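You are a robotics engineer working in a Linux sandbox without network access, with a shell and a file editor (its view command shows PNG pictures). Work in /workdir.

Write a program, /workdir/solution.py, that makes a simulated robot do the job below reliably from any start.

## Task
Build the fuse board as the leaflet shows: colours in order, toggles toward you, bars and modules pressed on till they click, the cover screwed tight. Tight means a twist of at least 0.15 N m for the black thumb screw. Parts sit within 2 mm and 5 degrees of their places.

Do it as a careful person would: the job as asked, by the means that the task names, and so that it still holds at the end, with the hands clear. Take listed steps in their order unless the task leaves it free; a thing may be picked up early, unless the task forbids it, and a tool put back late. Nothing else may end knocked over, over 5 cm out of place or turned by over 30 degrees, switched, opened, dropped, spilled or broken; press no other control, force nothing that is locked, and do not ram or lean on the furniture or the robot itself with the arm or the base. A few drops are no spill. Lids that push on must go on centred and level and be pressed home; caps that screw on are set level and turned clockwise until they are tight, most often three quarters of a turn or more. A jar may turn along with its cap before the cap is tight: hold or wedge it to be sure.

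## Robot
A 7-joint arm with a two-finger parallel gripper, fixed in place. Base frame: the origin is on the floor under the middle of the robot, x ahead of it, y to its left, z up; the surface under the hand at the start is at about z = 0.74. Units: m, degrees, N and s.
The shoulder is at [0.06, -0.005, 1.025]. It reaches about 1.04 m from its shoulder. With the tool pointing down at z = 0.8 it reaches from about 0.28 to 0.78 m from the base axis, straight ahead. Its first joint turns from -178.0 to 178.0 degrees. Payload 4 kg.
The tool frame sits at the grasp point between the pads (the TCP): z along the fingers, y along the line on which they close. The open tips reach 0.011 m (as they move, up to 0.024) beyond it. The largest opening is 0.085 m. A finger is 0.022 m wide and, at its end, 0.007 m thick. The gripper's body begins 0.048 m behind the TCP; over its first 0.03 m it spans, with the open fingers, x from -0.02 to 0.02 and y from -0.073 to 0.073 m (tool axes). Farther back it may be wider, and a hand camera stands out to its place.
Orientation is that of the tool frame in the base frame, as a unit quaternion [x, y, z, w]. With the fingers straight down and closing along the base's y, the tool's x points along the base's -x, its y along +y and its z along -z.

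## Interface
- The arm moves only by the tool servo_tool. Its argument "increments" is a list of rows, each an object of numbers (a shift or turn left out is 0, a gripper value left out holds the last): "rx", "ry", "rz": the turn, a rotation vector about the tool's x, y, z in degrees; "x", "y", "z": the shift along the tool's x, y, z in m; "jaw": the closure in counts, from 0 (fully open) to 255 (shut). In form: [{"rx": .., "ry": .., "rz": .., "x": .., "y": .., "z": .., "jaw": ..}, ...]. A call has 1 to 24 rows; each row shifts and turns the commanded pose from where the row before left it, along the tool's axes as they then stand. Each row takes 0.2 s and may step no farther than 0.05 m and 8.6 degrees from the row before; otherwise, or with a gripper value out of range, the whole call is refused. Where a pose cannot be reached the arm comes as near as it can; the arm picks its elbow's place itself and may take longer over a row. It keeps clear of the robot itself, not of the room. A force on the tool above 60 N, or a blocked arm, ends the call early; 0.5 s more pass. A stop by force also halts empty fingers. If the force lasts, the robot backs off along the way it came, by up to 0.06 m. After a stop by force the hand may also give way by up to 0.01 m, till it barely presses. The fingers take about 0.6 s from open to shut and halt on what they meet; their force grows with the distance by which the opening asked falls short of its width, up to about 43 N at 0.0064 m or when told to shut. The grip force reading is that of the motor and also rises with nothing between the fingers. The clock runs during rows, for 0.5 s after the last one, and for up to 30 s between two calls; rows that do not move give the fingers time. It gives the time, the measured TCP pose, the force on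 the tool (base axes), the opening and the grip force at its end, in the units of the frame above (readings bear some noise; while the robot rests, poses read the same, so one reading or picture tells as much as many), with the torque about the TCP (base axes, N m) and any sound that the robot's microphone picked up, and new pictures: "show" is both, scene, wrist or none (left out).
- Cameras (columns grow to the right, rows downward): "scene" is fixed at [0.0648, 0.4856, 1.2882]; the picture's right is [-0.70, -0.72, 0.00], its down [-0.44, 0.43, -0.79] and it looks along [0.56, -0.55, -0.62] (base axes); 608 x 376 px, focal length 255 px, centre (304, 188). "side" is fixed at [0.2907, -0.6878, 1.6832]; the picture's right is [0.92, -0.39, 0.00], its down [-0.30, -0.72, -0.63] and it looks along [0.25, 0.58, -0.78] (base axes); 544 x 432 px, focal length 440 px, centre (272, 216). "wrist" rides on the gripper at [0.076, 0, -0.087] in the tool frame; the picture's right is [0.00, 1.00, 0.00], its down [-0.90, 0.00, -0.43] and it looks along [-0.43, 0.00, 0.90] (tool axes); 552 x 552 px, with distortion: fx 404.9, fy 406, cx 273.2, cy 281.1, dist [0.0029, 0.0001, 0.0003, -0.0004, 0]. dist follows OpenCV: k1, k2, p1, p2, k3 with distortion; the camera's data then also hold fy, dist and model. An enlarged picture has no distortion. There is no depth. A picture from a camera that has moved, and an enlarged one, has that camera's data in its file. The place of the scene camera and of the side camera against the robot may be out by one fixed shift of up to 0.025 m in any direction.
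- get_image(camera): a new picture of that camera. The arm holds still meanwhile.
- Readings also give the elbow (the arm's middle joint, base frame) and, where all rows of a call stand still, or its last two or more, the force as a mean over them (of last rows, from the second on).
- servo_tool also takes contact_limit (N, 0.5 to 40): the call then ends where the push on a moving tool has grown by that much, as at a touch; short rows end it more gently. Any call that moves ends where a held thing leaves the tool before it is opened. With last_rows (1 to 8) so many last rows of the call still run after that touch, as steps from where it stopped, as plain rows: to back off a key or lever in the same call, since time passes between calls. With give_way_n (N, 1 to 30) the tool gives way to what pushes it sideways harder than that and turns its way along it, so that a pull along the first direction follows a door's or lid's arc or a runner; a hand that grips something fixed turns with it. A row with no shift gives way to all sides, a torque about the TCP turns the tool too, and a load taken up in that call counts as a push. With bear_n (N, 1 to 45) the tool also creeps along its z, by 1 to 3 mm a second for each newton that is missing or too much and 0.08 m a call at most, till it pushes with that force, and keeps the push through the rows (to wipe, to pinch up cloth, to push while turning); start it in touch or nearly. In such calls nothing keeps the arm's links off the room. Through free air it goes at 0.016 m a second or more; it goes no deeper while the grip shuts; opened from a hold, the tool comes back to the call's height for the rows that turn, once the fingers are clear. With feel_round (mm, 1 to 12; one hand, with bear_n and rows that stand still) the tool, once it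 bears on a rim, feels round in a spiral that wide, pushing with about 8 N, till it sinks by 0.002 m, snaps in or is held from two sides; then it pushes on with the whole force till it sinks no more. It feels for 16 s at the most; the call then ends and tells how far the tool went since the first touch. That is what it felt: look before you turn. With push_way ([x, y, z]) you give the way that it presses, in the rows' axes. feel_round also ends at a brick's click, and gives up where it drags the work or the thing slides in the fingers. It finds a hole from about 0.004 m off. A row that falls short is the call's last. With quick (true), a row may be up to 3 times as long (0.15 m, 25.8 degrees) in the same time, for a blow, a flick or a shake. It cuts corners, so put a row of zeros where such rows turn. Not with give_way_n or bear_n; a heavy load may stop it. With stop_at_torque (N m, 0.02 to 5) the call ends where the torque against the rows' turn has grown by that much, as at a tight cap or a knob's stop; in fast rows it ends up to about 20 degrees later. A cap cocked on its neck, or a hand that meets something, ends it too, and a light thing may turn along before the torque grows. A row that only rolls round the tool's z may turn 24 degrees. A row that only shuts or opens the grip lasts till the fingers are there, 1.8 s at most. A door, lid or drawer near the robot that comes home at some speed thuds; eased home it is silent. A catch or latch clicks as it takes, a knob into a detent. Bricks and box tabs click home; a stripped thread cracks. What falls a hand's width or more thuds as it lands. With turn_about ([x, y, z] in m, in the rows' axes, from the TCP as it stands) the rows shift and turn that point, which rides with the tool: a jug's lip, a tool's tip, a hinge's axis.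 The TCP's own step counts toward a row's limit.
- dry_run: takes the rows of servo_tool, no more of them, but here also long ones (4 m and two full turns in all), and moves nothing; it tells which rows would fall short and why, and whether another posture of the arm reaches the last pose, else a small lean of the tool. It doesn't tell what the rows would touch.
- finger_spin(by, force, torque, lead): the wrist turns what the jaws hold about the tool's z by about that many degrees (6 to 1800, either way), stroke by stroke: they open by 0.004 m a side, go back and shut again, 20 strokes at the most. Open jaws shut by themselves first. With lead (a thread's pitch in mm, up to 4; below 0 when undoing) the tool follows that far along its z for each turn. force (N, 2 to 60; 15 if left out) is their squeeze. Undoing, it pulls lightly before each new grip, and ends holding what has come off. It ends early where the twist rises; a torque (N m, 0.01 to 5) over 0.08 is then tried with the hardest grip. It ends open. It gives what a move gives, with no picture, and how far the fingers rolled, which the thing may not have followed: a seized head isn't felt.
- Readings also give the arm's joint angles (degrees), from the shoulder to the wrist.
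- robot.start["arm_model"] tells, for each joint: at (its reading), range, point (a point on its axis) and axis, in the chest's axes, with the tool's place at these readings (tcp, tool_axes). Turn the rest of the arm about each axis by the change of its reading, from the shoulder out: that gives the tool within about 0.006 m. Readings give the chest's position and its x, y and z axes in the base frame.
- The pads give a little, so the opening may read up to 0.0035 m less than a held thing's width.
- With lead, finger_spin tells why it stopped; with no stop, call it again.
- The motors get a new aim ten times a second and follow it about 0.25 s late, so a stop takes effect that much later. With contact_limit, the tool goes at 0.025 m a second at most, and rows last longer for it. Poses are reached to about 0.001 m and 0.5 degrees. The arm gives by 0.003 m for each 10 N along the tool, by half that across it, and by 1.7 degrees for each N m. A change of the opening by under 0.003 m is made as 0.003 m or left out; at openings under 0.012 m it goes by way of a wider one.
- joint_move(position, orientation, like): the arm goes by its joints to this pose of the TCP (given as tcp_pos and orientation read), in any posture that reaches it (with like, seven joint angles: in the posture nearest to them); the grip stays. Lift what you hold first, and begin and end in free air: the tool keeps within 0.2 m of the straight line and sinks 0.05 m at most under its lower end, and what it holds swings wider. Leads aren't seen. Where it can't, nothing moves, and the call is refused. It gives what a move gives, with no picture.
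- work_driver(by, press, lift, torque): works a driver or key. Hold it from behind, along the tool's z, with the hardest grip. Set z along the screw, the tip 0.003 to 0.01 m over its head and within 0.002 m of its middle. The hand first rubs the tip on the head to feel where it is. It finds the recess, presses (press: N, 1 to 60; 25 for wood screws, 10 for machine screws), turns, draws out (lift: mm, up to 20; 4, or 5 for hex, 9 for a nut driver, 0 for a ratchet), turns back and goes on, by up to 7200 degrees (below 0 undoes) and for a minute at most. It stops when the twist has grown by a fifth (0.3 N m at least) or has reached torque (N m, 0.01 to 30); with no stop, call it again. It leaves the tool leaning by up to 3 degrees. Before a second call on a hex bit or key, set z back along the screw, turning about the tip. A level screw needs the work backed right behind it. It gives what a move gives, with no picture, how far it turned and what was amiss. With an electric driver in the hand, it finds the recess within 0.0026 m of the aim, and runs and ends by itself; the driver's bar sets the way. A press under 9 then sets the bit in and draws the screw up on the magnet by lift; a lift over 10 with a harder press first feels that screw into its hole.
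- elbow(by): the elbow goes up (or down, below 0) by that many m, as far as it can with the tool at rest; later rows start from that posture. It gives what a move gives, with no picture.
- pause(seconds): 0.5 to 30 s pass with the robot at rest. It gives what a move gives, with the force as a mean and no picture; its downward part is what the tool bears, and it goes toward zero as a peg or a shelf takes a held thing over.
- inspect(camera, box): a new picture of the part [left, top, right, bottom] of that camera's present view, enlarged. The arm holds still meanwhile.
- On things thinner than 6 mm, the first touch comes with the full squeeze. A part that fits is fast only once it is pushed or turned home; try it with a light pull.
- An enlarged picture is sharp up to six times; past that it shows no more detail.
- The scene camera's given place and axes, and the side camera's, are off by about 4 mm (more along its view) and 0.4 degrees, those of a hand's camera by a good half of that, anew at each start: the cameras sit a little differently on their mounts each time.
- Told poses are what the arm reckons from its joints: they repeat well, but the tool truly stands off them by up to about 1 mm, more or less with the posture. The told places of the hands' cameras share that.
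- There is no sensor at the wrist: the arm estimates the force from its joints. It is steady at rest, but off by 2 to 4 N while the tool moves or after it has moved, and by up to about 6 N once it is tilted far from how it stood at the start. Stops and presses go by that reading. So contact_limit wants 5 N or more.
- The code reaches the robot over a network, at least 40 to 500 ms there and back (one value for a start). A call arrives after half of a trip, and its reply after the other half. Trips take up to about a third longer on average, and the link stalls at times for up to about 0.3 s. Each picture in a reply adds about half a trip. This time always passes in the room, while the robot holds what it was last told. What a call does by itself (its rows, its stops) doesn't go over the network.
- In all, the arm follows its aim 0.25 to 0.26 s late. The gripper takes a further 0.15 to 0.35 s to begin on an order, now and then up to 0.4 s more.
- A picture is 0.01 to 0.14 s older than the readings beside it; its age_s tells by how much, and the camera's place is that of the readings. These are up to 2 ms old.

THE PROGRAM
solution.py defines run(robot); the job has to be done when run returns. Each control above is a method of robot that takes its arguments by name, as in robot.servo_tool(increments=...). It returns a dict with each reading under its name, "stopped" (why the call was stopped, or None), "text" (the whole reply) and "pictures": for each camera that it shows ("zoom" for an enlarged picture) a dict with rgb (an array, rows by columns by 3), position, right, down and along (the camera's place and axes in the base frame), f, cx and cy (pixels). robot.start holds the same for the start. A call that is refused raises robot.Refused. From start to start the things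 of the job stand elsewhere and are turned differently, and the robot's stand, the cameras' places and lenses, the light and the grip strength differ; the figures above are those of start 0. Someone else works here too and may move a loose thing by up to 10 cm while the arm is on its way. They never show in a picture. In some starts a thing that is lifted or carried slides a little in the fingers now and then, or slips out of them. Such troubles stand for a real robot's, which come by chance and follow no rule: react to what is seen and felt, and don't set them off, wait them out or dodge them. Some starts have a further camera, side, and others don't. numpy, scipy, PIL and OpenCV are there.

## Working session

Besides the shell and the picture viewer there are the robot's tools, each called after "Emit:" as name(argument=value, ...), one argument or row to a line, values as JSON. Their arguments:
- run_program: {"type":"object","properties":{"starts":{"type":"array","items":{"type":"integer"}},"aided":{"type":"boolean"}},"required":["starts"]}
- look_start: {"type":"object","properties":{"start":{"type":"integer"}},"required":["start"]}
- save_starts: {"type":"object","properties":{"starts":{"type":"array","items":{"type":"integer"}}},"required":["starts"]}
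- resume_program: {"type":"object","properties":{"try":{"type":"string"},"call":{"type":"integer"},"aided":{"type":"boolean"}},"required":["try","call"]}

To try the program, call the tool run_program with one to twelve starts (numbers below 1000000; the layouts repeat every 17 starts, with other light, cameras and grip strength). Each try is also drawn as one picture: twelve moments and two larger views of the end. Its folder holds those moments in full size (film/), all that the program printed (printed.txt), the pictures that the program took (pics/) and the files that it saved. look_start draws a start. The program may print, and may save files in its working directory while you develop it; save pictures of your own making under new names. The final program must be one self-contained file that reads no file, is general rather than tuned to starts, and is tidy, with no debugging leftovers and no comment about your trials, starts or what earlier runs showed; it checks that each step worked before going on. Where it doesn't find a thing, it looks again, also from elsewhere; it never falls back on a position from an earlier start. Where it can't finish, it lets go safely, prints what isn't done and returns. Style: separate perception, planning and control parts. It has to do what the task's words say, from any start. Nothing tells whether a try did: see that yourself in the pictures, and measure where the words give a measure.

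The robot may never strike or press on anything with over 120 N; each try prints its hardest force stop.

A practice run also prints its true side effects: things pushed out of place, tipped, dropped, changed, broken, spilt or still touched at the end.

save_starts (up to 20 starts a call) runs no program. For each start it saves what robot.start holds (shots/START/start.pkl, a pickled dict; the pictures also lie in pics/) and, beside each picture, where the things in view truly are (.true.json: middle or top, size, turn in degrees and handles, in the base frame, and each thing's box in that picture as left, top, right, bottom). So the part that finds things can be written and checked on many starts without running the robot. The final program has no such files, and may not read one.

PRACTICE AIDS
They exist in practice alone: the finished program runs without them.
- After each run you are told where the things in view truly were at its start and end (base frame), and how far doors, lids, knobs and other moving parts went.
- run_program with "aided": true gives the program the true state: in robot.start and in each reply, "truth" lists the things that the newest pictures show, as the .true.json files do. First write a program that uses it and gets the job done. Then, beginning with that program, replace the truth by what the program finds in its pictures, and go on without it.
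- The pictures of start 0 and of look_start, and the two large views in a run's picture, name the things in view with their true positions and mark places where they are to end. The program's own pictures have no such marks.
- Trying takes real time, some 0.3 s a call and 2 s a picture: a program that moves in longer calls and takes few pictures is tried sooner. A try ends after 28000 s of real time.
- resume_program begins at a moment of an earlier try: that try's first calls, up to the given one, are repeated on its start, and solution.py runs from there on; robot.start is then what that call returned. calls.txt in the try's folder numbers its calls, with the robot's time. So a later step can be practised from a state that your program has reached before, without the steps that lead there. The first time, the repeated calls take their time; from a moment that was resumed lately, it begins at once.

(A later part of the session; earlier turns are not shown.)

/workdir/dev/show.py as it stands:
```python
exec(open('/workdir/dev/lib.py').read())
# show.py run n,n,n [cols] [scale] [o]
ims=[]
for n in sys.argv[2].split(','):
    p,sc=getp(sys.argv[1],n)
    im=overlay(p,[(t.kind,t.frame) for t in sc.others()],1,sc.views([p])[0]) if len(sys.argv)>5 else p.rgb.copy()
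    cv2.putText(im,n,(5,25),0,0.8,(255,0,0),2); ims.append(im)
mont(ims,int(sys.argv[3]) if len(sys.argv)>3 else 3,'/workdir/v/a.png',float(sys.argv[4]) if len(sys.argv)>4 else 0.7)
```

Emit:
run_program(
  starts=[116,117,118,119,120,122,124,129,130,131],
)

```text
start 116: the program ran to its end; ended at 1639 s after 759 calls; force stops 0; side effects: none; picture: runs/027_start116/film.png
truly, at the start (base frame, m): fuse board case middle [0.515, -0.16, 0.784], turned -90.0 degrees; black cable entry middle [0.507, -0.387, 0.762], turned -91.0 degrees; black cable entry middle [0.643, -0.3, 0.753], turned 50.0 degrees; black cable entry middle [0.505, -0.515, 0.762], turned -91.0 degrees; black cable entry middle [0.52, -0.619, 0.762], turned -68.0 degrees; white fuse board cover middle [0.635, -0.485, 0.776], turned -91.0 degrees; red isolator module middle [0.668, 0.248, 0.789], turned -90.0 degrees; teal leakage module middle [0.668, 0.174, 0.789], turned -90.0 degrees; black breaker module middle [0.554, 0.213, 0.789], turned -90.0 degrees; yellow breaker module middle [0.554, 0.072, 0.789], turned -90.0 degrees; blue breaker module middle [0.554, 0.119, 0.789], turned -90.0 degrees; orange breaker module middle [0.554, 0.025, 0.789], turned -90.0 degrees; purple breaker module middle [0.554, 0.26, 0.789], turned -90.0 degrees; green breaker module middle [0.554, 0.166, 0.789], turned -90.0 degrees; grey blank module middle [0.683, 0.292, 0.779], turned 102.0 degrees; grey blank module middle [0.734, 0.083, 0.755], turned 0.0 degrees
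truly, at the end (base frame, m): fuse board case middle [0.515, -0.16, 0.784], turned -90.0 degrees; black cable entry middle [0.597, -0.129, 0.781], turned -90.0 degrees; black cable entry middle [0.598, -0.19, 0.781], turned -90.0 degrees; black cable entry middle [0.597, -0.069, 0.781], turned -90.0 degrees; black cable entry middle [0.52, -0.619, 0.762], turned -68.0 degrees; white fuse board cover middle [0.635, -0.485, 0.776], turned -91.0 degrees; red isolator module middle [0.668, 0.248, 0.789], turned -90.0 degrees; teal leakage module middle [0.668, 0.174, 0.789], turned -90.0 degrees; black breaker module middle [0.554, 0.213, 0.789], turned -90.0 degrees; yellow breaker module middle [0.554, 0.072, 0.789], turned -90.0 degrees; blue breaker module middle [0.554, 0.119, 0.789], turned -90.0 degrees; orange breaker module middle [0.554, 0.025, 0.789], turned -90.0 degrees; purple breaker module middle [0.554, 0.26, 0.789], turned -90.0 degrees; green breaker module middle [0.554, 0.166, 0.789], turned -90.0 degrees; grey blank module middle [0.683, 0.292, 0.779], turned 102.0 degrees; grey blank module middle [0.734, 0.083, 0.755], turned 0.0 degrees
Not done: fit the cable entry; stand the case facing the robot; fit the red isol 20 setbacks

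start 117: the program ran to its end; ended at 2272 s after 1111 calls; force stops 0; side effects: none; picture: runs/027_start117/film.png
truly, at the start (base frame, m): fuse board case middle [0.472, -0.026, 0.784], turned -180.0 degrees; black cable entry middle [0.492, -0.177, 0.758], turned -111.0 degrees; black cable entry middle [0.518, -0.301, 0.762], turned -87.0 degrees; black cable entry middle [0.509, -0.365, 0.762], turned -92.0 degrees; black cable entry middle [0.528, -0.501, 0.747], turned 37.0 degrees; white fuse board cover middle [0.64, -0.337, 0.776], turned -92.0 degrees; red isolator module middle [0.706, 0.409, 0.788], turned 177.0 degrees; teal leakage module middle [0.668, 0.324, 0.789], turned -90.0 degrees; black breaker module middle [0.554, 0.363, 0.789], turned -90.0 degrees; yellow breaker module middle [0.554, 0.222, 0.789], turned -90.0 degrees; blue breaker module middle [0.554, 0.269, 0.789], turned -90.0 degrees; orange breaker module middle [0.554, 0.175, 0.789], turned -90.0 degrees; purple breaker module middle [0.554, 0.41, 0.789], turned -90.0 degrees; green breaker module middle [0.554, 0.316, 0.789], turned -90.0 degrees; grey blank module middle [0.707, 0.151, 0.758], turned -53.0 degrees; grey blank module middle [0.636, 0.177, 0.784], turned -178.0 degrees
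truly, at the end (base frame, m): fuse board case middle [0.518, -0.03, 0.784], turned -90.0 degrees; black cable entry middle [0.6, 0.0, 0.781], turned -90.0 degrees; black cable entry middle [0.6, -0.06, 0.781], turned 90.0 degrees; black cable entry middle [0.6, 0.06, 0.781], turned 90.0 degrees; black cable entry middle [0.6, -0.12, 0.781], turned 90.0 degrees; white fuse board cover middle [0.518, -0.031, 0.821], turned -90.0 degrees; red isolator module middle [0.496, 0.06, 0.804], turned -90.0 degrees; teal leakage module middle [0.496, 0.024, 0.804], turned -90.0 degrees; black breaker module middle [0.496, -0.003, 0.804], turned -90.0 degrees; yellow breaker module middle [0.496, -0.021, 0.804], turned -90.0 degrees; blue breaker module middle [0.496, -0.039, 0.804], turned -90.0 degrees; orange breaker module middle [0.496, -0.057, 0.804], turned -90.0 degrees; purple breaker module middle [0.496, -0.075, 0.804], turned -90.0 degrees; green breaker module middle [0.496, -0.093, 0.804], turned -90.0 degrees; grey blank module middle [0.496, -0.129, 0.799], turned 90.0 degrees; grey blank module middle [0.496, -0.111, 0.8], turned -90.0 degrees
The fuse board is built. 1 setbacks

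start 118: the program ran to its end; ended at 2171 s after 1052 calls; force stops 0; side effects: none; picture: runs/027_start118/film.png
truly, at the start (base frame, m): fuse board case middle [0.586, -0.028, 0.784], turned 179.0 degrees; black cable entry middle [0.561, -0.252, 0.762], turned -160.0 degrees; black cable entry middle [0.604, -0.351, 0.762], turned -90.0 degrees; black cable entry middle [0.604, -0.415, 0.762], turned -90.0 degrees; black cable entry middle [0.604, -0.479, 0.762], turned -90.0 degrees; white fuse board cover middle [0.734, -0.383, 0.776], turned -90.0 degrees; red isolator module middle [0.774, 0.346, 0.789], turned -91.0 degrees; teal leakage module middle [0.772, 0.272, 0.789], turned -91.0 degrees; black breaker module middle [0.659, 0.314, 0.789], turned -91.0 degrees; yellow breaker module middle [0.656, 0.173, 0.789], turned -91.0 degrees; blue breaker module middle [0.657, 0.22, 0.789], turned -91.0 degrees; orange breaker module middle [0.654, 0.126, 0.789], turned -91.0 degrees; purple breaker module middle [0.661, 0.361, 0.789], turned -91.0 degrees; green breaker module middle [0.658, 0.267, 0.789], turned -91.0 degrees; grey blank module middle [0.738, 0.214, 0.784], turned 170.0 degrees; grey blank module middle [0.817, 0.204, 0.758], turned 1.0 degrees
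truly, at the end (base frame, m): fuse board case middle [0.521, -0.081, 0.784], turned -90.0 degrees; black cable entry middle [0.604, 0.01, 0.781], turned -90.0 degrees; black cable entry middle [0.604, -0.051, 0.781], turned 90.0 degrees; black cable entry middle [0.604, -0.111, 0.781], turned 90.0 degrees; black cable entry middle [0.604, -0.171, 0.781], turned 90.0 degrees; white fuse board cover middle [0.522, -0.081, 0.821], turned -90.0 degrees; red isolator module middle [0.5, 0.009, 0.804], turned -90.0 degrees; teal leakage module middle [0.499, -0.027, 0.803], turned -90.0 degrees; black breaker module middle [0.5, -0.054, 0.803], turned -90.0 degrees; yellow breaker module middle [0.5, -0.072, 0.804], turned -90.0 degrees; blue breaker module middle [0.5, -0.09, 0.803], turned -90.0 degrees; orange breaker module middle [0.5, -0.108, 0.804], turned -90.0 degrees; purple breaker module middle [0.5, -0.126, 0.803], turned -90.0 degrees; green breaker module middle [0.5, -0.144, 0.804], turned -90.0 degrees; grey blank module middle [0.499, -0.161, 0.8], turned -90.0 degrees; grey blank module middle [0.499, -0.18, 0.799], turned -91.0 degrees
The fuse board is built. 0 setbacks

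start 119: the program ran to its end; ended at 2065 s after 1180 calls; force stops 0; side effects: none; picture: runs/027_start119/film.png
truly, at the start (base frame, m): fuse board case middle [0.655, -0.07, 0.784], turned -90.0 degrees; black cable entry middle [0.567, -0.246, 0.762], turned -175.0 degrees; black cable entry middle [0.608, -0.347, 0.762], turned -93.0 degrees; black cable entry middle [0.604, -0.411, 0.762], turned -93.0 degrees; black cable entry middle [0.601, -0.475, 0.762], turned -93.0 degrees; white fuse board cover middle [0.736, -0.386, 0.776], turned -93.0 degrees; red isolator module middle [0.768, 0.348, 0.789], turned -90.0 degrees; teal leakage module middle [0.768, 0.274, 0.789], turned -90.0 degrees; black breaker module middle [0.654, 0.313, 0.789], turned -90.0 degrees; yellow breaker module middle [0.654, 0.172, 0.789], turned -90.0 degrees; blue breaker module middle [0.654, 0.219, 0.789], turned -90.0 degrees; orange breaker module middle [0.654, 0.125, 0.789], turned -90.0 degrees; purple breaker module middle [0.654, 0.36, 0.789], turned -90.0 degrees; green breaker module middle [0.654, 0.266, 0.789], turned -90.0 degrees; grey blank module middle [0.819, 0.189, 0.758], turned 9.0 degrees; grey blank module middle [0.768, 0.15, 0.785], turned -90.0 degrees
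truly, at the end (base frame, m): fuse board case middle [0.52, -0.07, 0.784], turned -90.0 degrees; black cable entry middle [0.602, 0.02, 0.781], turned 90.0 degrees; black cable entry middle [0.602, -0.16, 0.781], turned -90.0 degrees; black cable entry middle [0.602, -0.1, 0.781], turned 90.0 degrees; black cable entry middle [0.602, -0.04, 0.781], turned -90.0 degrees; white fuse board cover middle [0.52, -0.07, 0.821], turned -90.0 degrees; red isolator module middle [0.498, 0.02, 0.804], turned -90.0 degrees; teal leakage module middle [0.498, -0.016, 0.804], turned -90.0 degrees; black breaker module middle [0.498, -0.043, 0.803], turned -90.0 degrees; yellow breaker module middle [0.498, -0.061, 0.803], turned -90.0 degrees; blue breaker module middle [0.498, -0.079, 0.803], turned -90.0 degrees; orange breaker module middle [0.498, -0.097, 0.804], turned -90.0 degrees; purple breaker module middle [0.498, -0.115, 0.804], turned -90.0 degrees; green breaker module middle [0.498, -0.133, 0.804], turned -90.0 degrees; grey blank module middle [0.498, -0.169, 0.8], turned -90.0 degrees; grey blank module middle [0.498, -0.151, 0.799], turned -90.0 degrees
The fuse board is built. 5 setbacks

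start 120: the program ran to its end; ended at 1920 s after 1091 calls; force stops 0; side effects: none; picture: runs/027_start120/film.png
truly, at the start (base frame, m): fuse board case middle [0.673, -0.137, 0.784], turned -8.0 degrees; black cable entry middle [0.604, -0.337, 0.762], turned -90.0 degrees; black cable entry middle [0.604, -0.401, 0.762], turned -90.0 degrees; black cable entry middle [0.604, -0.465, 0.762], turned -90.0 degrees; black cable entry middle [0.497, -0.291, 0.753], turned -83.0 degrees; white fuse board cover middle [0.734, -0.433, 0.776], turned -90.0 degrees; red isolator module middle [0.763, 0.28, 0.789], turned -94.0 degrees; teal leakage module middle [0.757, 0.207, 0.789], turned -94.0 degrees; black breaker module middle [0.646, 0.254, 0.789], turned -94.0 degrees; yellow breaker module middle [0.635, 0.114, 0.789], turned -94.0 degrees; blue breaker module middle [0.639, 0.161, 0.789], turned -94.0 degrees; orange breaker module middle [0.632, 0.067, 0.789], turned -94.0 degrees; purple breaker module middle [0.65, 0.301, 0.789], turned -94.0 degrees; green breaker module middle [0.643, 0.208, 0.789], turned -94.0 degrees; grey blank module middle [0.752, 0.139, 0.785], turned -94.0 degrees; grey blank module middle [0.778, 0.038, 0.758], turned -52.0 degrees
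truly, at the end (base frame, m): fuse board case middle [0.522, -0.13, 0.784], turned -90.0 degrees; black cable entry middle [0.604, -0.16, 0.781], turned -90.0 degrees; black cable entry middle [0.604, -0.101, 0.781], turned 90.0 degrees; black cable entry middle [0.604, -0.22, 0.781], turned -90.0 degrees; black cable entry middle [0.604, -0.04, 0.781], turned 90.0 degrees; white fuse board cover middle [0.521, -0.13, 0.821], turned -90.0 degrees; red isolator module middle [0.5, -0.04, 0.803], turned -90.0 degrees; teal leakage module middle [0.5, -0.076, 0.804], turned -90.0 degrees; black breaker module middle [0.5, -0.103, 0.804], turned -90.0 degrees; yellow breaker module middle [0.5, -0.121, 0.804], turned -90.0 degrees; blue breaker module middle [0.5, -0.139, 0.804], turned -90.0 degrees; orange breaker module middle [0.5, -0.157, 0.803], turned -90.0 degrees; purple breaker module middle [0.5, -0.175, 0.804], turned -90.0 degrees; green breaker module middle [0.5, -0.193, 0.804], turned -90.0 degrees; grey blank module middle [0.5, -0.211, 0.8], turned -90.0 degrees; grey blank module middle [0.5, -0.229, 0.8], turned -90.0 degrees
The fuse board is built. 3 setbacks

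start 122: the program ran to its end; ended at 2078 s after 1072 calls; force stops 0; side effects: none; picture: runs/027_start122/film.png
truly, at the start (base frame, m): fuse board case middle [0.594, -0.134, 0.784], turned -10.0 degrees; black cable entry middle [0.498, -0.28, 0.753], turned -8.0 degrees; black cable entry middle [0.554, -0.401, 0.762], turned -90.0 degrees; black cable entry middle [0.554, -0.465, 0.762], turned -90.0 degrees; black cable entry middle [0.554, -0.529, 0.762], turned -90.0 degrees; white fuse board cover middle [0.684, -0.433, 0.776], turned -90.0 degrees; red isolator module middle [0.718, 0.298, 0.789], turned -90.0 degrees; teal leakage module middle [0.718, 0.224, 0.789], turned -90.0 degrees; black breaker module middle [0.604, 0.263, 0.789], turned -90.0 degrees; yellow breaker module middle [0.604, 0.122, 0.789], turned -90.0 degrees; blue breaker module middle [0.604, 0.169, 0.789], turned -90.0 degrees; orange breaker module middle [0.604, 0.075, 0.789], turned -90.0 degrees; purple breaker module middle [0.604, 0.31, 0.789], turned -90.0 degrees; green breaker module middle [0.604, 0.216, 0.789], turned -90.0 degrees; grey blank module middle [0.76, 0.045, 0.757], turned -90.0 degrees; grey blank module middle [0.765, 0.127, 0.758], turned -3.0 degrees
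truly, at the end (base frame, m): fuse board case middle [0.52, -0.11, 0.784], turned -90.0 degrees; black cable entry middle [0.602, -0.02, 0.781], turned 90.0 degrees; black cable entry middle [0.602, -0.08, 0.781], turned 90.0 degrees; black cable entry middle [0.603, -0.14, 0.781], turned 90.0 degrees; black cable entry middle [0.603, -0.2, 0.781], turned 90.0 degrees; white fuse board cover middle [0.52, -0.11, 0.821], turned -90.0 degrees; red isolator module middle [0.498, -0.02, 0.803], turned -90.0 degrees; teal leakage module middle [0.498, -0.056, 0.804], turned -90.0 degrees; black breaker module middle [0.498, -0.083, 0.804], turned -90.0 degrees; yellow breaker module middle [0.498, -0.101, 0.804], turned -90.0 degrees; blue breaker module middle [0.498, -0.119, 0.804], turned -90.0 degrees; orange breaker module middle [0.498, -0.137, 0.804], turned -90.0 degrees; purple breaker module middle [0.498, -0.155, 0.804], turned -90.0 degrees; green breaker module middle [0.498, -0.173, 0.803], turned -90.0 degrees; grey blank module middle [0.498, -0.191, 0.8], turned 90.0 degrees; grey blank module middle [0.498, -0.209, 0.8], turned 90.0 degrees
The fuse board is built. 0 setbacks

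start 124: the program ran to its end; ended at 1942 s after 945 calls; force stops 0; side effects: none; picture: runs/027_start124/film.png
truly, at the start (base frame, m): fuse board case middle [0.555, 0.03, 0.784], turned -90.0 degrees; black cable entry middle [0.482, -0.131, 0.752], turned 180.0 degrees; black cable entry middle [0.504, -0.251, 0.762], turned -90.0 degrees; black cable entry middle [0.504, -0.315, 0.762], turned -90.0 degrees; black cable entry middle [0.504, -0.379, 0.762], turned -90.0 degrees; white fuse board cover middle [0.634, -0.283, 0.776], turned -90.0 degrees; red isolator module middle [0.668, 0.448, 0.789], turned -90.0 degrees; teal leakage module middle [0.668, 0.374, 0.789], turned -90.0 degrees; black breaker module middle [0.554, 0.413, 0.789], turned -90.0 degrees; yellow breaker module middle [0.554, 0.272, 0.789], turned -90.0 degrees; blue breaker module middle [0.554, 0.319, 0.789], turned -90.0 degrees; orange breaker module middle [0.554, 0.225, 0.789], turned -90.0 degrees; purple breaker module middle [0.554, 0.46, 0.789], turned -90.0 degrees; green breaker module middle [0.554, 0.366, 0.789], turned -90.0 degrees; grey blank module middle [0.715, 0.32, 0.758], turned 15.0 degrees; grey blank module middle [0.67, 0.221, 0.784], turned -98.0 degrees
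truly, at the end (base frame, m): fuse board case middle [0.555, 0.03, 0.784], turned -90.0 degrees; black cable entry middle [0.638, -0.06, 0.781], turned -90.0 degrees; black cable entry middle [0.638, 0.06, 0.781], turned 90.0 degrees; black cable entry middle [0.638, 0.0, 0.781], turned 90.0 degrees; black cable entry middle [0.638, 0.12, 0.781], turned -90.0 degrees; white fuse board cover middle [0.634, -0.283, 0.776], turned -90.0 degrees; red isolator module middle [0.533, 0.121, 0.804], turned -90.0 degrees; teal leakage module middle [0.533, 0.085, 0.804], turned -90.0 degrees; black breaker module middle [0.534, 0.057, 0.804], turned -90.0 degrees; yellow breaker module middle [0.554, 0.272, 0.789], turned -90.0 degrees; blue breaker module middle [0.554, 0.319, 0.789], turned -90.0 degrees; orange breaker module middle [0.554, 0.225, 0.789], turned -90.0 degrees; purple breaker module middle [0.554, 0.46, 0.789], turned -90.0 degrees; green breaker module middle [0.554, 0.366, 0.789], turned -90.0 degrees; grey blank module middle [0.715, 0.32, 0.758], turned 9.0 degrees; grey blank module middle [0.67, 0.221, 0.784], turned -98.0 degrees
Not done: fit the yellow breaker; fit the blue breaker; fit the orange breaker;  22 setbacks

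start 129: the program ran to its end; ended at 2611 s after 1220 calls; force stops 0; side effects: none; picture: runs/027_start129/film.png
truly, at the start (base frame, m): fuse board case middle [0.497, -0.124, 0.784], turned 167.0 degrees; black cable entry middle [0.504, -0.337, 0.762], turned -90.0 degrees; black cable entry middle [0.477, -0.464, 0.762], turned 72.0 degrees; black cable entry middle [0.498, -0.299, 0.762], turned 176.0 degrees; black cable entry middle [0.487, -0.593, 0.753], turned 141.0 degrees; white fuse board cover middle [0.634, -0.433, 0.776], turned -90.0 degrees; red isolator module middle [0.744, 0.348, 0.762], turned 50.0 degrees; teal leakage module middle [0.668, 0.224, 0.789], turned -90.0 degrees; black breaker module middle [0.554, 0.263, 0.789], turned -90.0 degrees; yellow breaker module middle [0.554, 0.122, 0.789], turned -90.0 degrees; blue breaker module middle [0.554, 0.169, 0.789], turned -90.0 degrees; orange breaker module middle [0.554, 0.075, 0.789], turned -90.0 degrees; purple breaker module middle [0.554, 0.31, 0.789], turned -90.0 degrees; green breaker module middle [0.554, 0.216, 0.789], turned -90.0 degrees; grey blank module middle [0.668, 0.156, 0.785], turned -90.0 degrees; grey blank module middle [0.717, 0.07, 0.758], turned 19.0 degrees
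truly, at the end (base frame, m): fuse board case middle [0.539, -0.119, 0.784], turned -89.0 degrees; black cable entry middle [0.622, -0.209, 0.781], turned -89.0 degrees; black cable entry middle [0.621, -0.029, 0.781], turned 90.0 degrees; black cable entry middle [0.621, -0.148, 0.781], turned -90.0 degrees; black cable entry middle [0.621, -0.089, 0.781], turned 91.0 degrees; white fuse board cover middle [0.538, -0.119, 0.821], turned -89.0 degrees; red isolator module middle [0.516, -0.03, 0.803], turned -89.0 degrees; teal leakage module middle [0.516, -0.065, 0.803], turned -89.0 degrees; black breaker module middle [0.517, -0.092, 0.803], turned -89.0 degrees; yellow breaker module middle [0.517, -0.11, 0.803], turned -89.0 degrees; blue breaker module middle [0.517, -0.128, 0.803], turned -89.0 degrees; orange breaker module middle [0.517, -0.146, 0.803], turned -89.0 degrees; purple breaker module middle [0.518, -0.164, 0.803], turned -89.0 degrees; green breaker module middle [0.518, -0.182, 0.804], turned -89.0 degrees; grey blank module middle [0.517, -0.2, 0.8], turned 91.0 degrees; grey blank module middle [0.518, -0.218, 0.8], turned 91.0 degrees
The fuse board is built. 5 setbacks

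start 130: the program ran to its end; ended at 2525 s after 1370 calls; force stops 0; side effects: none; picture: runs/027_start130/film.png
truly, at the start (base frame, m): fuse board case middle [0.633, -0.071, 0.784], turned -158.0 degrees; black cable entry middle [0.625, -0.305, 0.762], turned 94.0 degrees; black cable entry middle [0.604, -0.351, 0.762], turned -90.0 degrees; black cable entry middle [0.604, -0.415, 0.762], turned -90.0 degrees; black cable entry middle [0.604, -0.479, 0.762], turned -90.0 degrees; white fuse board cover middle [0.734, -0.383, 0.776], turned -90.0 degrees; red isolator module middle [0.838, 0.347, 0.763], turned 0.0 degrees; teal leakage module middle [0.768, 0.274, 0.789], turned -90.0 degrees; black breaker module middle [0.654, 0.313, 0.789], turned -90.0 degrees; yellow breaker module middle [0.654, 0.172, 0.789], turned -90.0 degrees; blue breaker module middle [0.654, 0.219, 0.789], turned -90.0 degrees; orange breaker module middle [0.654, 0.125, 0.789], turned -90.0 degrees; purple breaker module middle [0.654, 0.36, 0.789], turned -90.0 degrees; green breaker module middle [0.654, 0.266, 0.789], turned -90.0 degrees; grey blank module middle [0.768, 0.206, 0.785], turned -90.0 degrees; grey blank module middle [0.819, 0.142, 0.758], turned -4.0 degrees
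truly, at the end (base frame, m): fuse board case middle [0.52, -0.081, 0.784], turned -90.0 degrees; black cable entry middle [0.603, -0.171, 0.781], turned 90.0 degrees; black cable entry middle [0.603, -0.051, 0.781], turned -90.0 degrees; black cable entry middle [0.603, -0.111, 0.781], turned -90.0 degrees; black cable entry middle [0.603, 0.009, 0.781], turned 90.0 degrees; white fuse board cover middle [0.52, -0.081, 0.821], turned -90.0 degrees; red isolator module middle [0.498, 0.009, 0.803], turned -90.0 degrees; teal leakage module middle [0.498, -0.027, 0.804], turned -90.0 degrees; black breaker module middle [0.499, -0.054, 0.804], turned -90.0 degrees; yellow breaker module middle [0.499, -0.072, 0.804], turned -90.0 degrees; blue breaker module middle [0.499, -0.09, 0.804], turned -90.0 degrees; orange breaker module middle [0.499, -0.108, 0.804], turned -90.0 degrees; purple breaker module middle [0.499, -0.126, 0.804], turned -90.0 degrees; green breaker module middle [0.499, -0.144, 0.804], turned -90.0 degrees; grey blank module middle [0.499, -0.162, 0.799], turned -90.0 degrees; grey blank module middle [0.499, -0.179, 0.799], turned -90.0 degrees
The fuse board is built. 9 setbacks

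start 131: the program ran to its end; ended at 2086 s after 1120 calls; force stops 0; side effects: none; picture: runs/027_start131/film.png
truly, at the start (base frame, m): fuse board case middle [0.609, -0.144, 0.784], turned -5.0 degrees; black cable entry middle [0.554, -0.337, 0.762], turned -90.0 degrees; black cable entry middle [0.554, -0.401, 0.762], turned -90.0 degrees; black cable entry middle [0.554, -0.465, 0.762], turned -90.0 degrees; black cable entry middle [0.554, -0.529, 0.762], turned -90.0 degrees; white fuse board cover middle [0.684, -0.433, 0.776], turned -90.0 degrees; red isolator module middle [0.718, 0.298, 0.789], turned -90.0 degrees; teal leakage module middle [0.718, 0.224, 0.789], turned -90.0 degrees; black breaker module middle [0.604, 0.263, 0.789], turned -90.0 degrees; yellow breaker module middle [0.604, 0.122, 0.789], turned -90.0 degrees; blue breaker module middle [0.604, 0.169, 0.789], turned -90.0 degrees; orange breaker module middle [0.604, 0.075, 0.789], turned -90.0 degrees; purple breaker module middle [0.604, 0.31, 0.789], turned -90.0 degrees; green breaker module middle [0.604, 0.216, 0.789], turned -90.0 degrees; grey blank module middle [0.775, 0.166, 0.757], turned 0.0 degrees; grey blank module middle [0.718, 0.1, 0.785], turned -90.0 degrees
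truly, at the end (base frame, m): fuse board case middle [0.51, -0.13, 0.784], turned -90.0 degrees; black cable entry middle [0.592, -0.221, 0.781], turned 90.0 degrees; black cable entry middle [0.593, -0.101, 0.781], turned 90.0 degrees; black cable entry middle [0.593, -0.041, 0.781], turned 90.0 degrees; black cable entry middle [0.593, -0.161, 0.781], turned -91.0 degrees; white fuse board cover middle [0.51, -0.131, 0.821], turned -90.0 degrees; red isolator module middle [0.489, -0.04, 0.804], turned -91.0 degrees; teal leakage module middle [0.489, -0.076, 0.804], turned -90.0 degrees; black breaker module middle [0.489, -0.103, 0.804], turned -90.0 degrees; yellow breaker module middle [0.489, -0.121, 0.803], turned -90.0 degrees; blue breaker module middle [0.489, -0.139, 0.804], turned -90.0 degrees; orange breaker module middle [0.489, -0.157, 0.804], turned -90.0 degrees; purple breaker module middle [0.488, -0.175, 0.804], turned -90.0 degrees; green breaker module middle [0.488, -0.193, 0.803], turned -90.0 degrees; grey blank module middle [0.488, -0.229, 0.8], turned -90.0 degrees; grey blank module middle [0.488, -0.212, 0.8], turned -91.0 degrees
The fuse board is built. 5 setbacks
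```

```bash
cd /workdir; grep -e '^!!' -e '^==' runs/027_start116/log.txt | cut -c1-170; echo; grep -e '^!!' -e '^==' runs/027_start124/log.txt | cut -c1-170
```

```text
== 0 look the table over call 0 t 0 cpu 1 pics 0
== 1 stand the case facing the robot call 57 t 131.5 cpu 52 pics 27
== 2 fit the blue bar call 64 t 169.5 cpu 53 pics 30
== 3 fit the green bar call 112 t 253.0 cpu 56 pics 40
== 4 fit the cable entry call 166 t 351.6 cpu 59 pics 51
== 5 fit the cable entry call 193 t 405.4 cpu 62 pics 58
== 6 fit the cable entry call 221 t 463.5 cpu 65 pics 65
== 7 fit the cable entry call 248 t 515.9 cpu 67 pics 72
!! #286 Could not fit the cable entry yet: it is not where it was.
!! #303 Could not fit the cable entry yet: the arm fell short.
!! #328 Could not fit the cable entry yet: it is not to be seen.
!! #353 Could not fit the cable entry yet: it is not to be seen.
!! #378 Could not fit the cable entry yet: it is not to be seen.
!! #404 Could not fit the cable entry yet: it is not to be seen.
!! #429 Could not fit the cable entry yet: it is not to be seen.
!! #454 Could not fit the cable entry yet: it is not to be seen.
!! #481 Could not fit the cable entry yet: it is not to be seen.
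!! #518 Could not fit the cable entry yet: it is not where it was.
!! #544 Could not fit the cable entry yet: it is not where it was.
!! #563 Could not fit the cable entry yet: it is not where it was.
!! #607 Could not fit the cable entry yet: it is not to be seen.
!! #635 Could not fit the cable entry yet: it is not to be seen.
!! #675 Could not fit the cable entry yet: the arm fell short.
!! #692 Could not fit the cable entry yet: the arm fell short.
!! #707 Could not fit the cable entry yet: the arm fell short.
!! #724 Could not fit the cable entry yet: the arm fell short.
!! #741 Could not fit the cable entry yet: the arm fell short.
!! #759 Could not fit the cable entry yet: the arm fell short.
!! #759 Not done: fit the cable entry; stand the case facing the robot; fit the red isolator; fit the teal leakage module; fit the black breaker; fit the yellow breaker; 

== 0 look the table over call 0 t 0 cpu 1 pics 0
== 1 stand the case facing the robot call 53 t 117.4 cpu 101 pics 25
== 2 fit the blue bar call 60 t 164.5 cpu 102 pics 28
== 3 fit the green bar call 93 t 213.8 cpu 104 pics 34
!! #107 Could not fit the green bar yet: it slid in the fingers.
!! #109 Could not fit the green bar yet: it does not sit in the fingers as it should.
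== 4 fit the cable entry call 192 t 396.9 cpu 111 pics 56
== 5 fit the cable entry call 222 t 455.3 cpu 114 pics 63
== 6 fit the cable entry call 251 t 513.8 cpu 117 pics 70
== 7 fit the cable entry call 280 t 567.7 cpu 119 pics 77
== 8 stand the case facing the robot call 334 t 678.3 cpu 123 pics 90
== 9 fit the red isolator call 334 t 678.3 cpu 123 pics 90
== 10 fit the teal leakage module call 366 t 732.6 cpu 126 pics 97
== 11 fit the black breaker call 396 t 783.7 cpu 129 pics 104
== 12 fit the yellow breaker call 431 t 845.2 cpu 132 pics 113
!! #456 Could not fit the yellow breaker yet: it is not to be seen.
!! #482 Could not fit the yellow breaker yet: it is not to be seen.
!! #508 Could not fit the yellow breaker yet: it is not to be seen.
!! #534 Could not fit the yellow breaker yet: it is not to be seen.
!! #559 Could not fit the yellow breaker yet: it is not to be seen.
!! #586 Could not fit the yellow breaker yet: it is not to be seen.
!! #611 Could not fit the yellow breaker yet: it is not to be seen.
!! #637 Could not fit the yellow breaker yet: it is not to be seen.
!! #662 Could not fit the yellow breaker yet: it is not to be seen.
!! #687 Could not fit the yellow breaker yet: it is not to be seen.
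!! #713 Could not fit the yellow breaker yet: it is not to be seen.
!! #739 Could not fit the yellow breaker yet: it is not to be seen.
!! #764 Could not fit the yellow breaker yet: it is not to be seen.
!! #790 Could not fit the yellow breaker yet: it is not to be seen.
!! #816 Could not fit the yellow breaker yet: it is not to be seen.
!! #841 Could not fit the yellow breaker yet: it is not to be seen.
!! #866 Could not fit the yellow breaker yet: it is not to be seen.
!! #893 Could not fit the yellow breaker yet: it is not to be seen.
!! #920 Could not fit the yellow breaker yet: it is not to be seen.
!! #945 Could not fit the yellow breaker yet: it is not to be seen.
!! #945 Not done: fit the yellow breaker; fit the blue breaker; fit the orange breaker; fit the purple breaker; fit the green breaker; fit the blank; fit the blank; fit t
```

```bash
cd /workdir; grep -e '^  S' -e '^ refine' -e '^corr' -e '^ review' runs/027_start124/log.txt | cut -c1-200 | head -60; ls runs/027_start124/p | sort -n | head -30 | tr '\n' ' '; python dev/show.py 027_start124 $(ls runs/027_start124/p | sort -n | head -11 | sed 's/.pkl//' | paste -sd,) 4 0.75
```

```text
 refine blue bar [28, 30] [ 458.1 -206.4  758.5  -90.1    0.3    1.2] -> [ 457.2 -218.4  758.9  -90.1    0.1    0.1] sight2.0 agr0.76 new0.59 sup0.75 mk0.92
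 review [0, 0, 0, 0, 0, 0, 0, 0, 0, 0, 0, 33, 35, 37, 39, 41, 43, 45, 47, 49, 51, 53] [('red isolator', array([668. , 447.9, 750.5, -89.9,   0. ,   0.3])), ('yellow breaker', None), ('green breaker', 
 review [0, 0, 0, 0, 0, 0, 0, 0, 0, 0, 0, 33, 35, 37, 39, 41, 43, 45, 47, 49, 51, 53] [('yellow breaker', None), ('green breaker', None)]
  S case [555.8  31.  740.6 -89.9   0.    0. ] 2.0
  S module tray [559.1 343.  740.4 -90.1  -0.   -0. ] 3.0
  S cover tray [ 505.7 -282.5  740.6  -90.     0.1   -0. ] 3.0
  S cover [ 635.6 -281.5  750.   -89.9   -0.1    0.1] 2.0
  S leaflet [752.5  40.7 740.8 -89.1  -0.   -0. ] 3.0
  S comb [438.3 276.1 753.7 -90.3   0.4 118.8] 2.0
  S red isolator [668.  447.9 750.5 -89.9   0.    0.3] 2.0
  S teal leakage module [667.8 374.2 750.4 -90.   -0.2   0. ] 2.0
  S black breaker [559.1 413.4 750.1  90.   -0.1   0.1] 3.0
  S yellow breaker None 2.0
  S blue breaker [557.5 319.3 750.4 -90.    0.   -0.2] 3.0
  S orange breaker [559.3 225.6 750.4  90.1   0.    0.5] 3.0
  S purple breaker [557.7 460.3 750.2 -89.7   0.2  -0.3] 3.0
  S green breaker None 2.0
  S blue bar [ 457.2 -218.4  758.9  -90.1    0.1    0.1] 0.9000000000000001
  S green bar [ 412.9 -316.4  751.3   71.9   -6.8   91.4] 2.0
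  S blank [559.9 366.3 751.3  89.9  -0.1  -0.5] 3.0
  S blank [556.8 272.4 751.3  91.1   0.1   0.8] 3.0
  S cable entry [ 505.1 -313.5  748.9  -90.2    0.2   -1.5] 2.0
  S cable entry [ 505.  -249.6  748.5  -89.4   -0.2   -0.5] 2.0
  S cable entry [ 504.7 -377.3  749.8  -90.     0.1   -1. ] 3.0
  S cable entry [ 483.5 -140.3  747.     0.1    1.4  -61.6] 2.0
  S thumb screw [ 431.4  433.3  754.4 -107.     5.    -1.3] 2.0
  S thumb screw [392.8 229.1 755.1 153.4  -1.5   0.9] 2.0
corr [ 1.   3.  -1.3  0.1 -0.  -0.2]
 refine case [55, 57, 60] [555.8  31.  740.6 -89.9   0.    0. ] -> [555.2  31.1 740.1 -90.1   0.    0. ] sight2.9 agr0.82 new0.75 sup0.56 mk1.00
 refine blue bar [62, 64] [ 457.2 -218.4  758.9  -90.1    0.1    0.1] -> [ 457.8 -218.1  759.2  -90.1    0.     0.2] sight2.0 agr0.74 new0.59 sup0.72 mk0.88
 refine green bar [96, 98] [ 412.9 -316.4  751.3   71.9   -6.8   91.4] -> [ 413.  -316.8  752.9   71.8   -6.5   89.8] sight2.0 agr0.80 new0.75 sup0.77 mk0.95
 refine green bar [118, 120] [356.5 -34.  750.6  40.1  -0.   90.3] -> [355.5 -32.6 747.8  42.3  -0.1  90. ] sight2.0 agr0.81 new0.76 sup0.74 mk0.95
 refine green bar [138, 140] [ 361.1 -192.7  747.2  -20.    -0.1   89.9] -> [ 362.2 -192.3  747.9  -20.2   -0.2   90.3] sight2.0 agr0.81 new0.75 sup0.75 mk0.97
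 refine green bar [146, 148] [ 362.2 -192.3  747.9  -20.2   -0.2   90.3] -> [ 361.5 -193.   747.7  -20.1   -0.1   90.2] sight2.0 agr0.83 new0.80 sup0.69 mk0.98
 refine green bar [179, 181] [605.  -25.5 773.1  89.9  -0.   -0. ] -> [606.1 -24.7 775.5  89.9  -0.1  -1.2] sight2.0 agr0.81 new0.70 sup0.65 mk0.93
 refine green bar [190, 192] [606.1 -24.7 775.5  89.9  -0.1  -1.2] -> [604.9 -24.4 774.2  89.9  -0.1   0.2] sight2.0 agr0.65 new0.49 sup0.70 mk0.72
 refine cable entry [195, 197, 200] [ 504.7 -377.3  749.8  -90.     0.1   -1. ] -> [ 506.2 -378.1  750.2   90.    -0.1   -0.9] sight2.9 agr0.85 new0.45 sup0.59 mk1.00
 refine cable entry [224, 227, 229] [ 505.  -249.6  748.5  -89.4   -0.2   -0.5] -> [ 506.1 -249.8  750.3  -90.     0.4    1.6] sight3.0 agr0.81 new0.38 sup0.55 mk1.00
 refine cable entry [254, 256, 258] [ 505.1 -313.5  748.9  -90.2    0.2   -1.5] -> [ 505.8 -314.6  750.3  -90.1    0.     0.4] sight2.9 agr0.84 new0.44 sup0.59 mk1.00
 refine cable entry [282, 285, 287] [ 483.5 -140.3  747.     0.1    1.4  -61.6] -> [ 484.  -141.5  747.7   -0.1   -0.1  -61.3] sight2.9 agr0.89 new0.55 sup0.70 mk1.00
 refine cable entry [307, 309, 312] [400.8 -80.5 741.1  -0.2   0.2   0.1] -> [402.1 -80.7 741.3   0.1  -0.1  -0. ] sight3.0 agr0.88 new0.54 sup0.65 mk1.00
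 refine red isolator [337, 340] [668.  447.9 750.5 -89.9   0.    0.3] -> [668.1 447.9 751.  -90.1  -0.    0.1] sight2.0 agr0.80 new0.68 sup0.74 mk0.93
 refine teal leakage module [368, 371] [667.8 374.2 750.4 -90.   -0.2   0. ] -> [668.  374.2 751.1 -90.1  -0.    0. ] sight2.0 agr0.78 new0.66 sup0.70 mk0.89
 refine black breaker [398, 401] [559.1 413.4 750.1  90.   -0.1   0.1] -> [554.1 413.2 750.9 -90.1  -0.    0.1] sight2.0 agr0.78 new0.46 sup0.68 mk0.86
 refine black breaker [398, 401, 403, 406] [554.1 413.2 750.9 -90.1  -0.    0.1] -> [554.2 413.  751.  -90.    0.    0. ] sight4.0 agr0.81 new0.48 sup0.72 mk0.87
 review [436, 438, 440, 442, 444, 446, 448, 450, 452, 454, 456] [('yellow breaker', None), ('green breaker', None)]
 review [461, 463, 465, 467, 469, 471, 473, 475, 477, 480, 482] [('yellow breaker', None), ('green breaker', None)]
 review [487, 489, 491, 493, 495, 497, 499, 501, 504, 506, 508] [('yellow breaker', None), ('green breaker', None)]
 review [513, 515, 517, 519, 521, 523, 525, 527, 529, 532, 534] [('yellow breaker', None), ('green breaker', None)]
 review [539, 541, 543, 545, 547, 549, 551, 553, 555, 557, 559] [('yellow breaker', None), ('green breaker', None)]
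 review [564, 566, 568, 570, 572, 574, 576, 578, 580, 583, 586] [('yellow breaker', None), ('green breaker', None)]
 review [591, 593, 595, 597, 599, 601, 603, 605, 607, 609, 611] [('yellow breaker', None), ('green breaker', None)]
 review [616, 618, 620, 622, 624, 626, 628, 630, 632, 635, 637] [('yellow breaker', None), ('green breaker', None)]
 review [642, 644, 646, 648, 650, 652, 654, 656, 658, 660, 662] [('yellow breaker', None), ('green breaker', None)]
 review [667, 669, 671, 673, 675, 677, 679, 681, 683, 685, 687] [('yellow breaker', None), ('green breaker', None)]
 review [692, 694, 696, 698, 700, 702, 704, 706, 708, 711, 713] [('yellow breaker', None), ('green breaker', None)]
 review [718, 720, 722, 724, 726, 728, 730, 732, 735, 737, 739] [('yellow breaker', None), ('green breaker', None)]
 review [744, 746, 748, 750, 752, 754, 756, 758, 760, 762, 764] [('yellow breaker', None), ('green breaker', None)]
 review [769, 771, 773, 775, 777, 779, 781, 783, 785, 788, 790] [('yellow breaker', None), ('green breaker', None)]
 review [795, 797, 799, 801, 803, 805, 807, 809, 811, 814, 816] [('yellow breaker', None), ('green breaker', None)]
3.pkl 5.pkl 7.pkl 9.pkl 11.pkl 13.pkl 15.pkl 17.pkl 19.pkl 21.pkl 23.pkl 26.pkl 28.pkl 30.pkl 33.pkl 35.pkl 37.pkl 39.pkl 41.pkl 43.pkl 45.pkl 47.pkl 49.pkl 51.pkl 53.pkl 55.pkl 57.pkl 60.pkl 62.pkl 64.pkl 
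```

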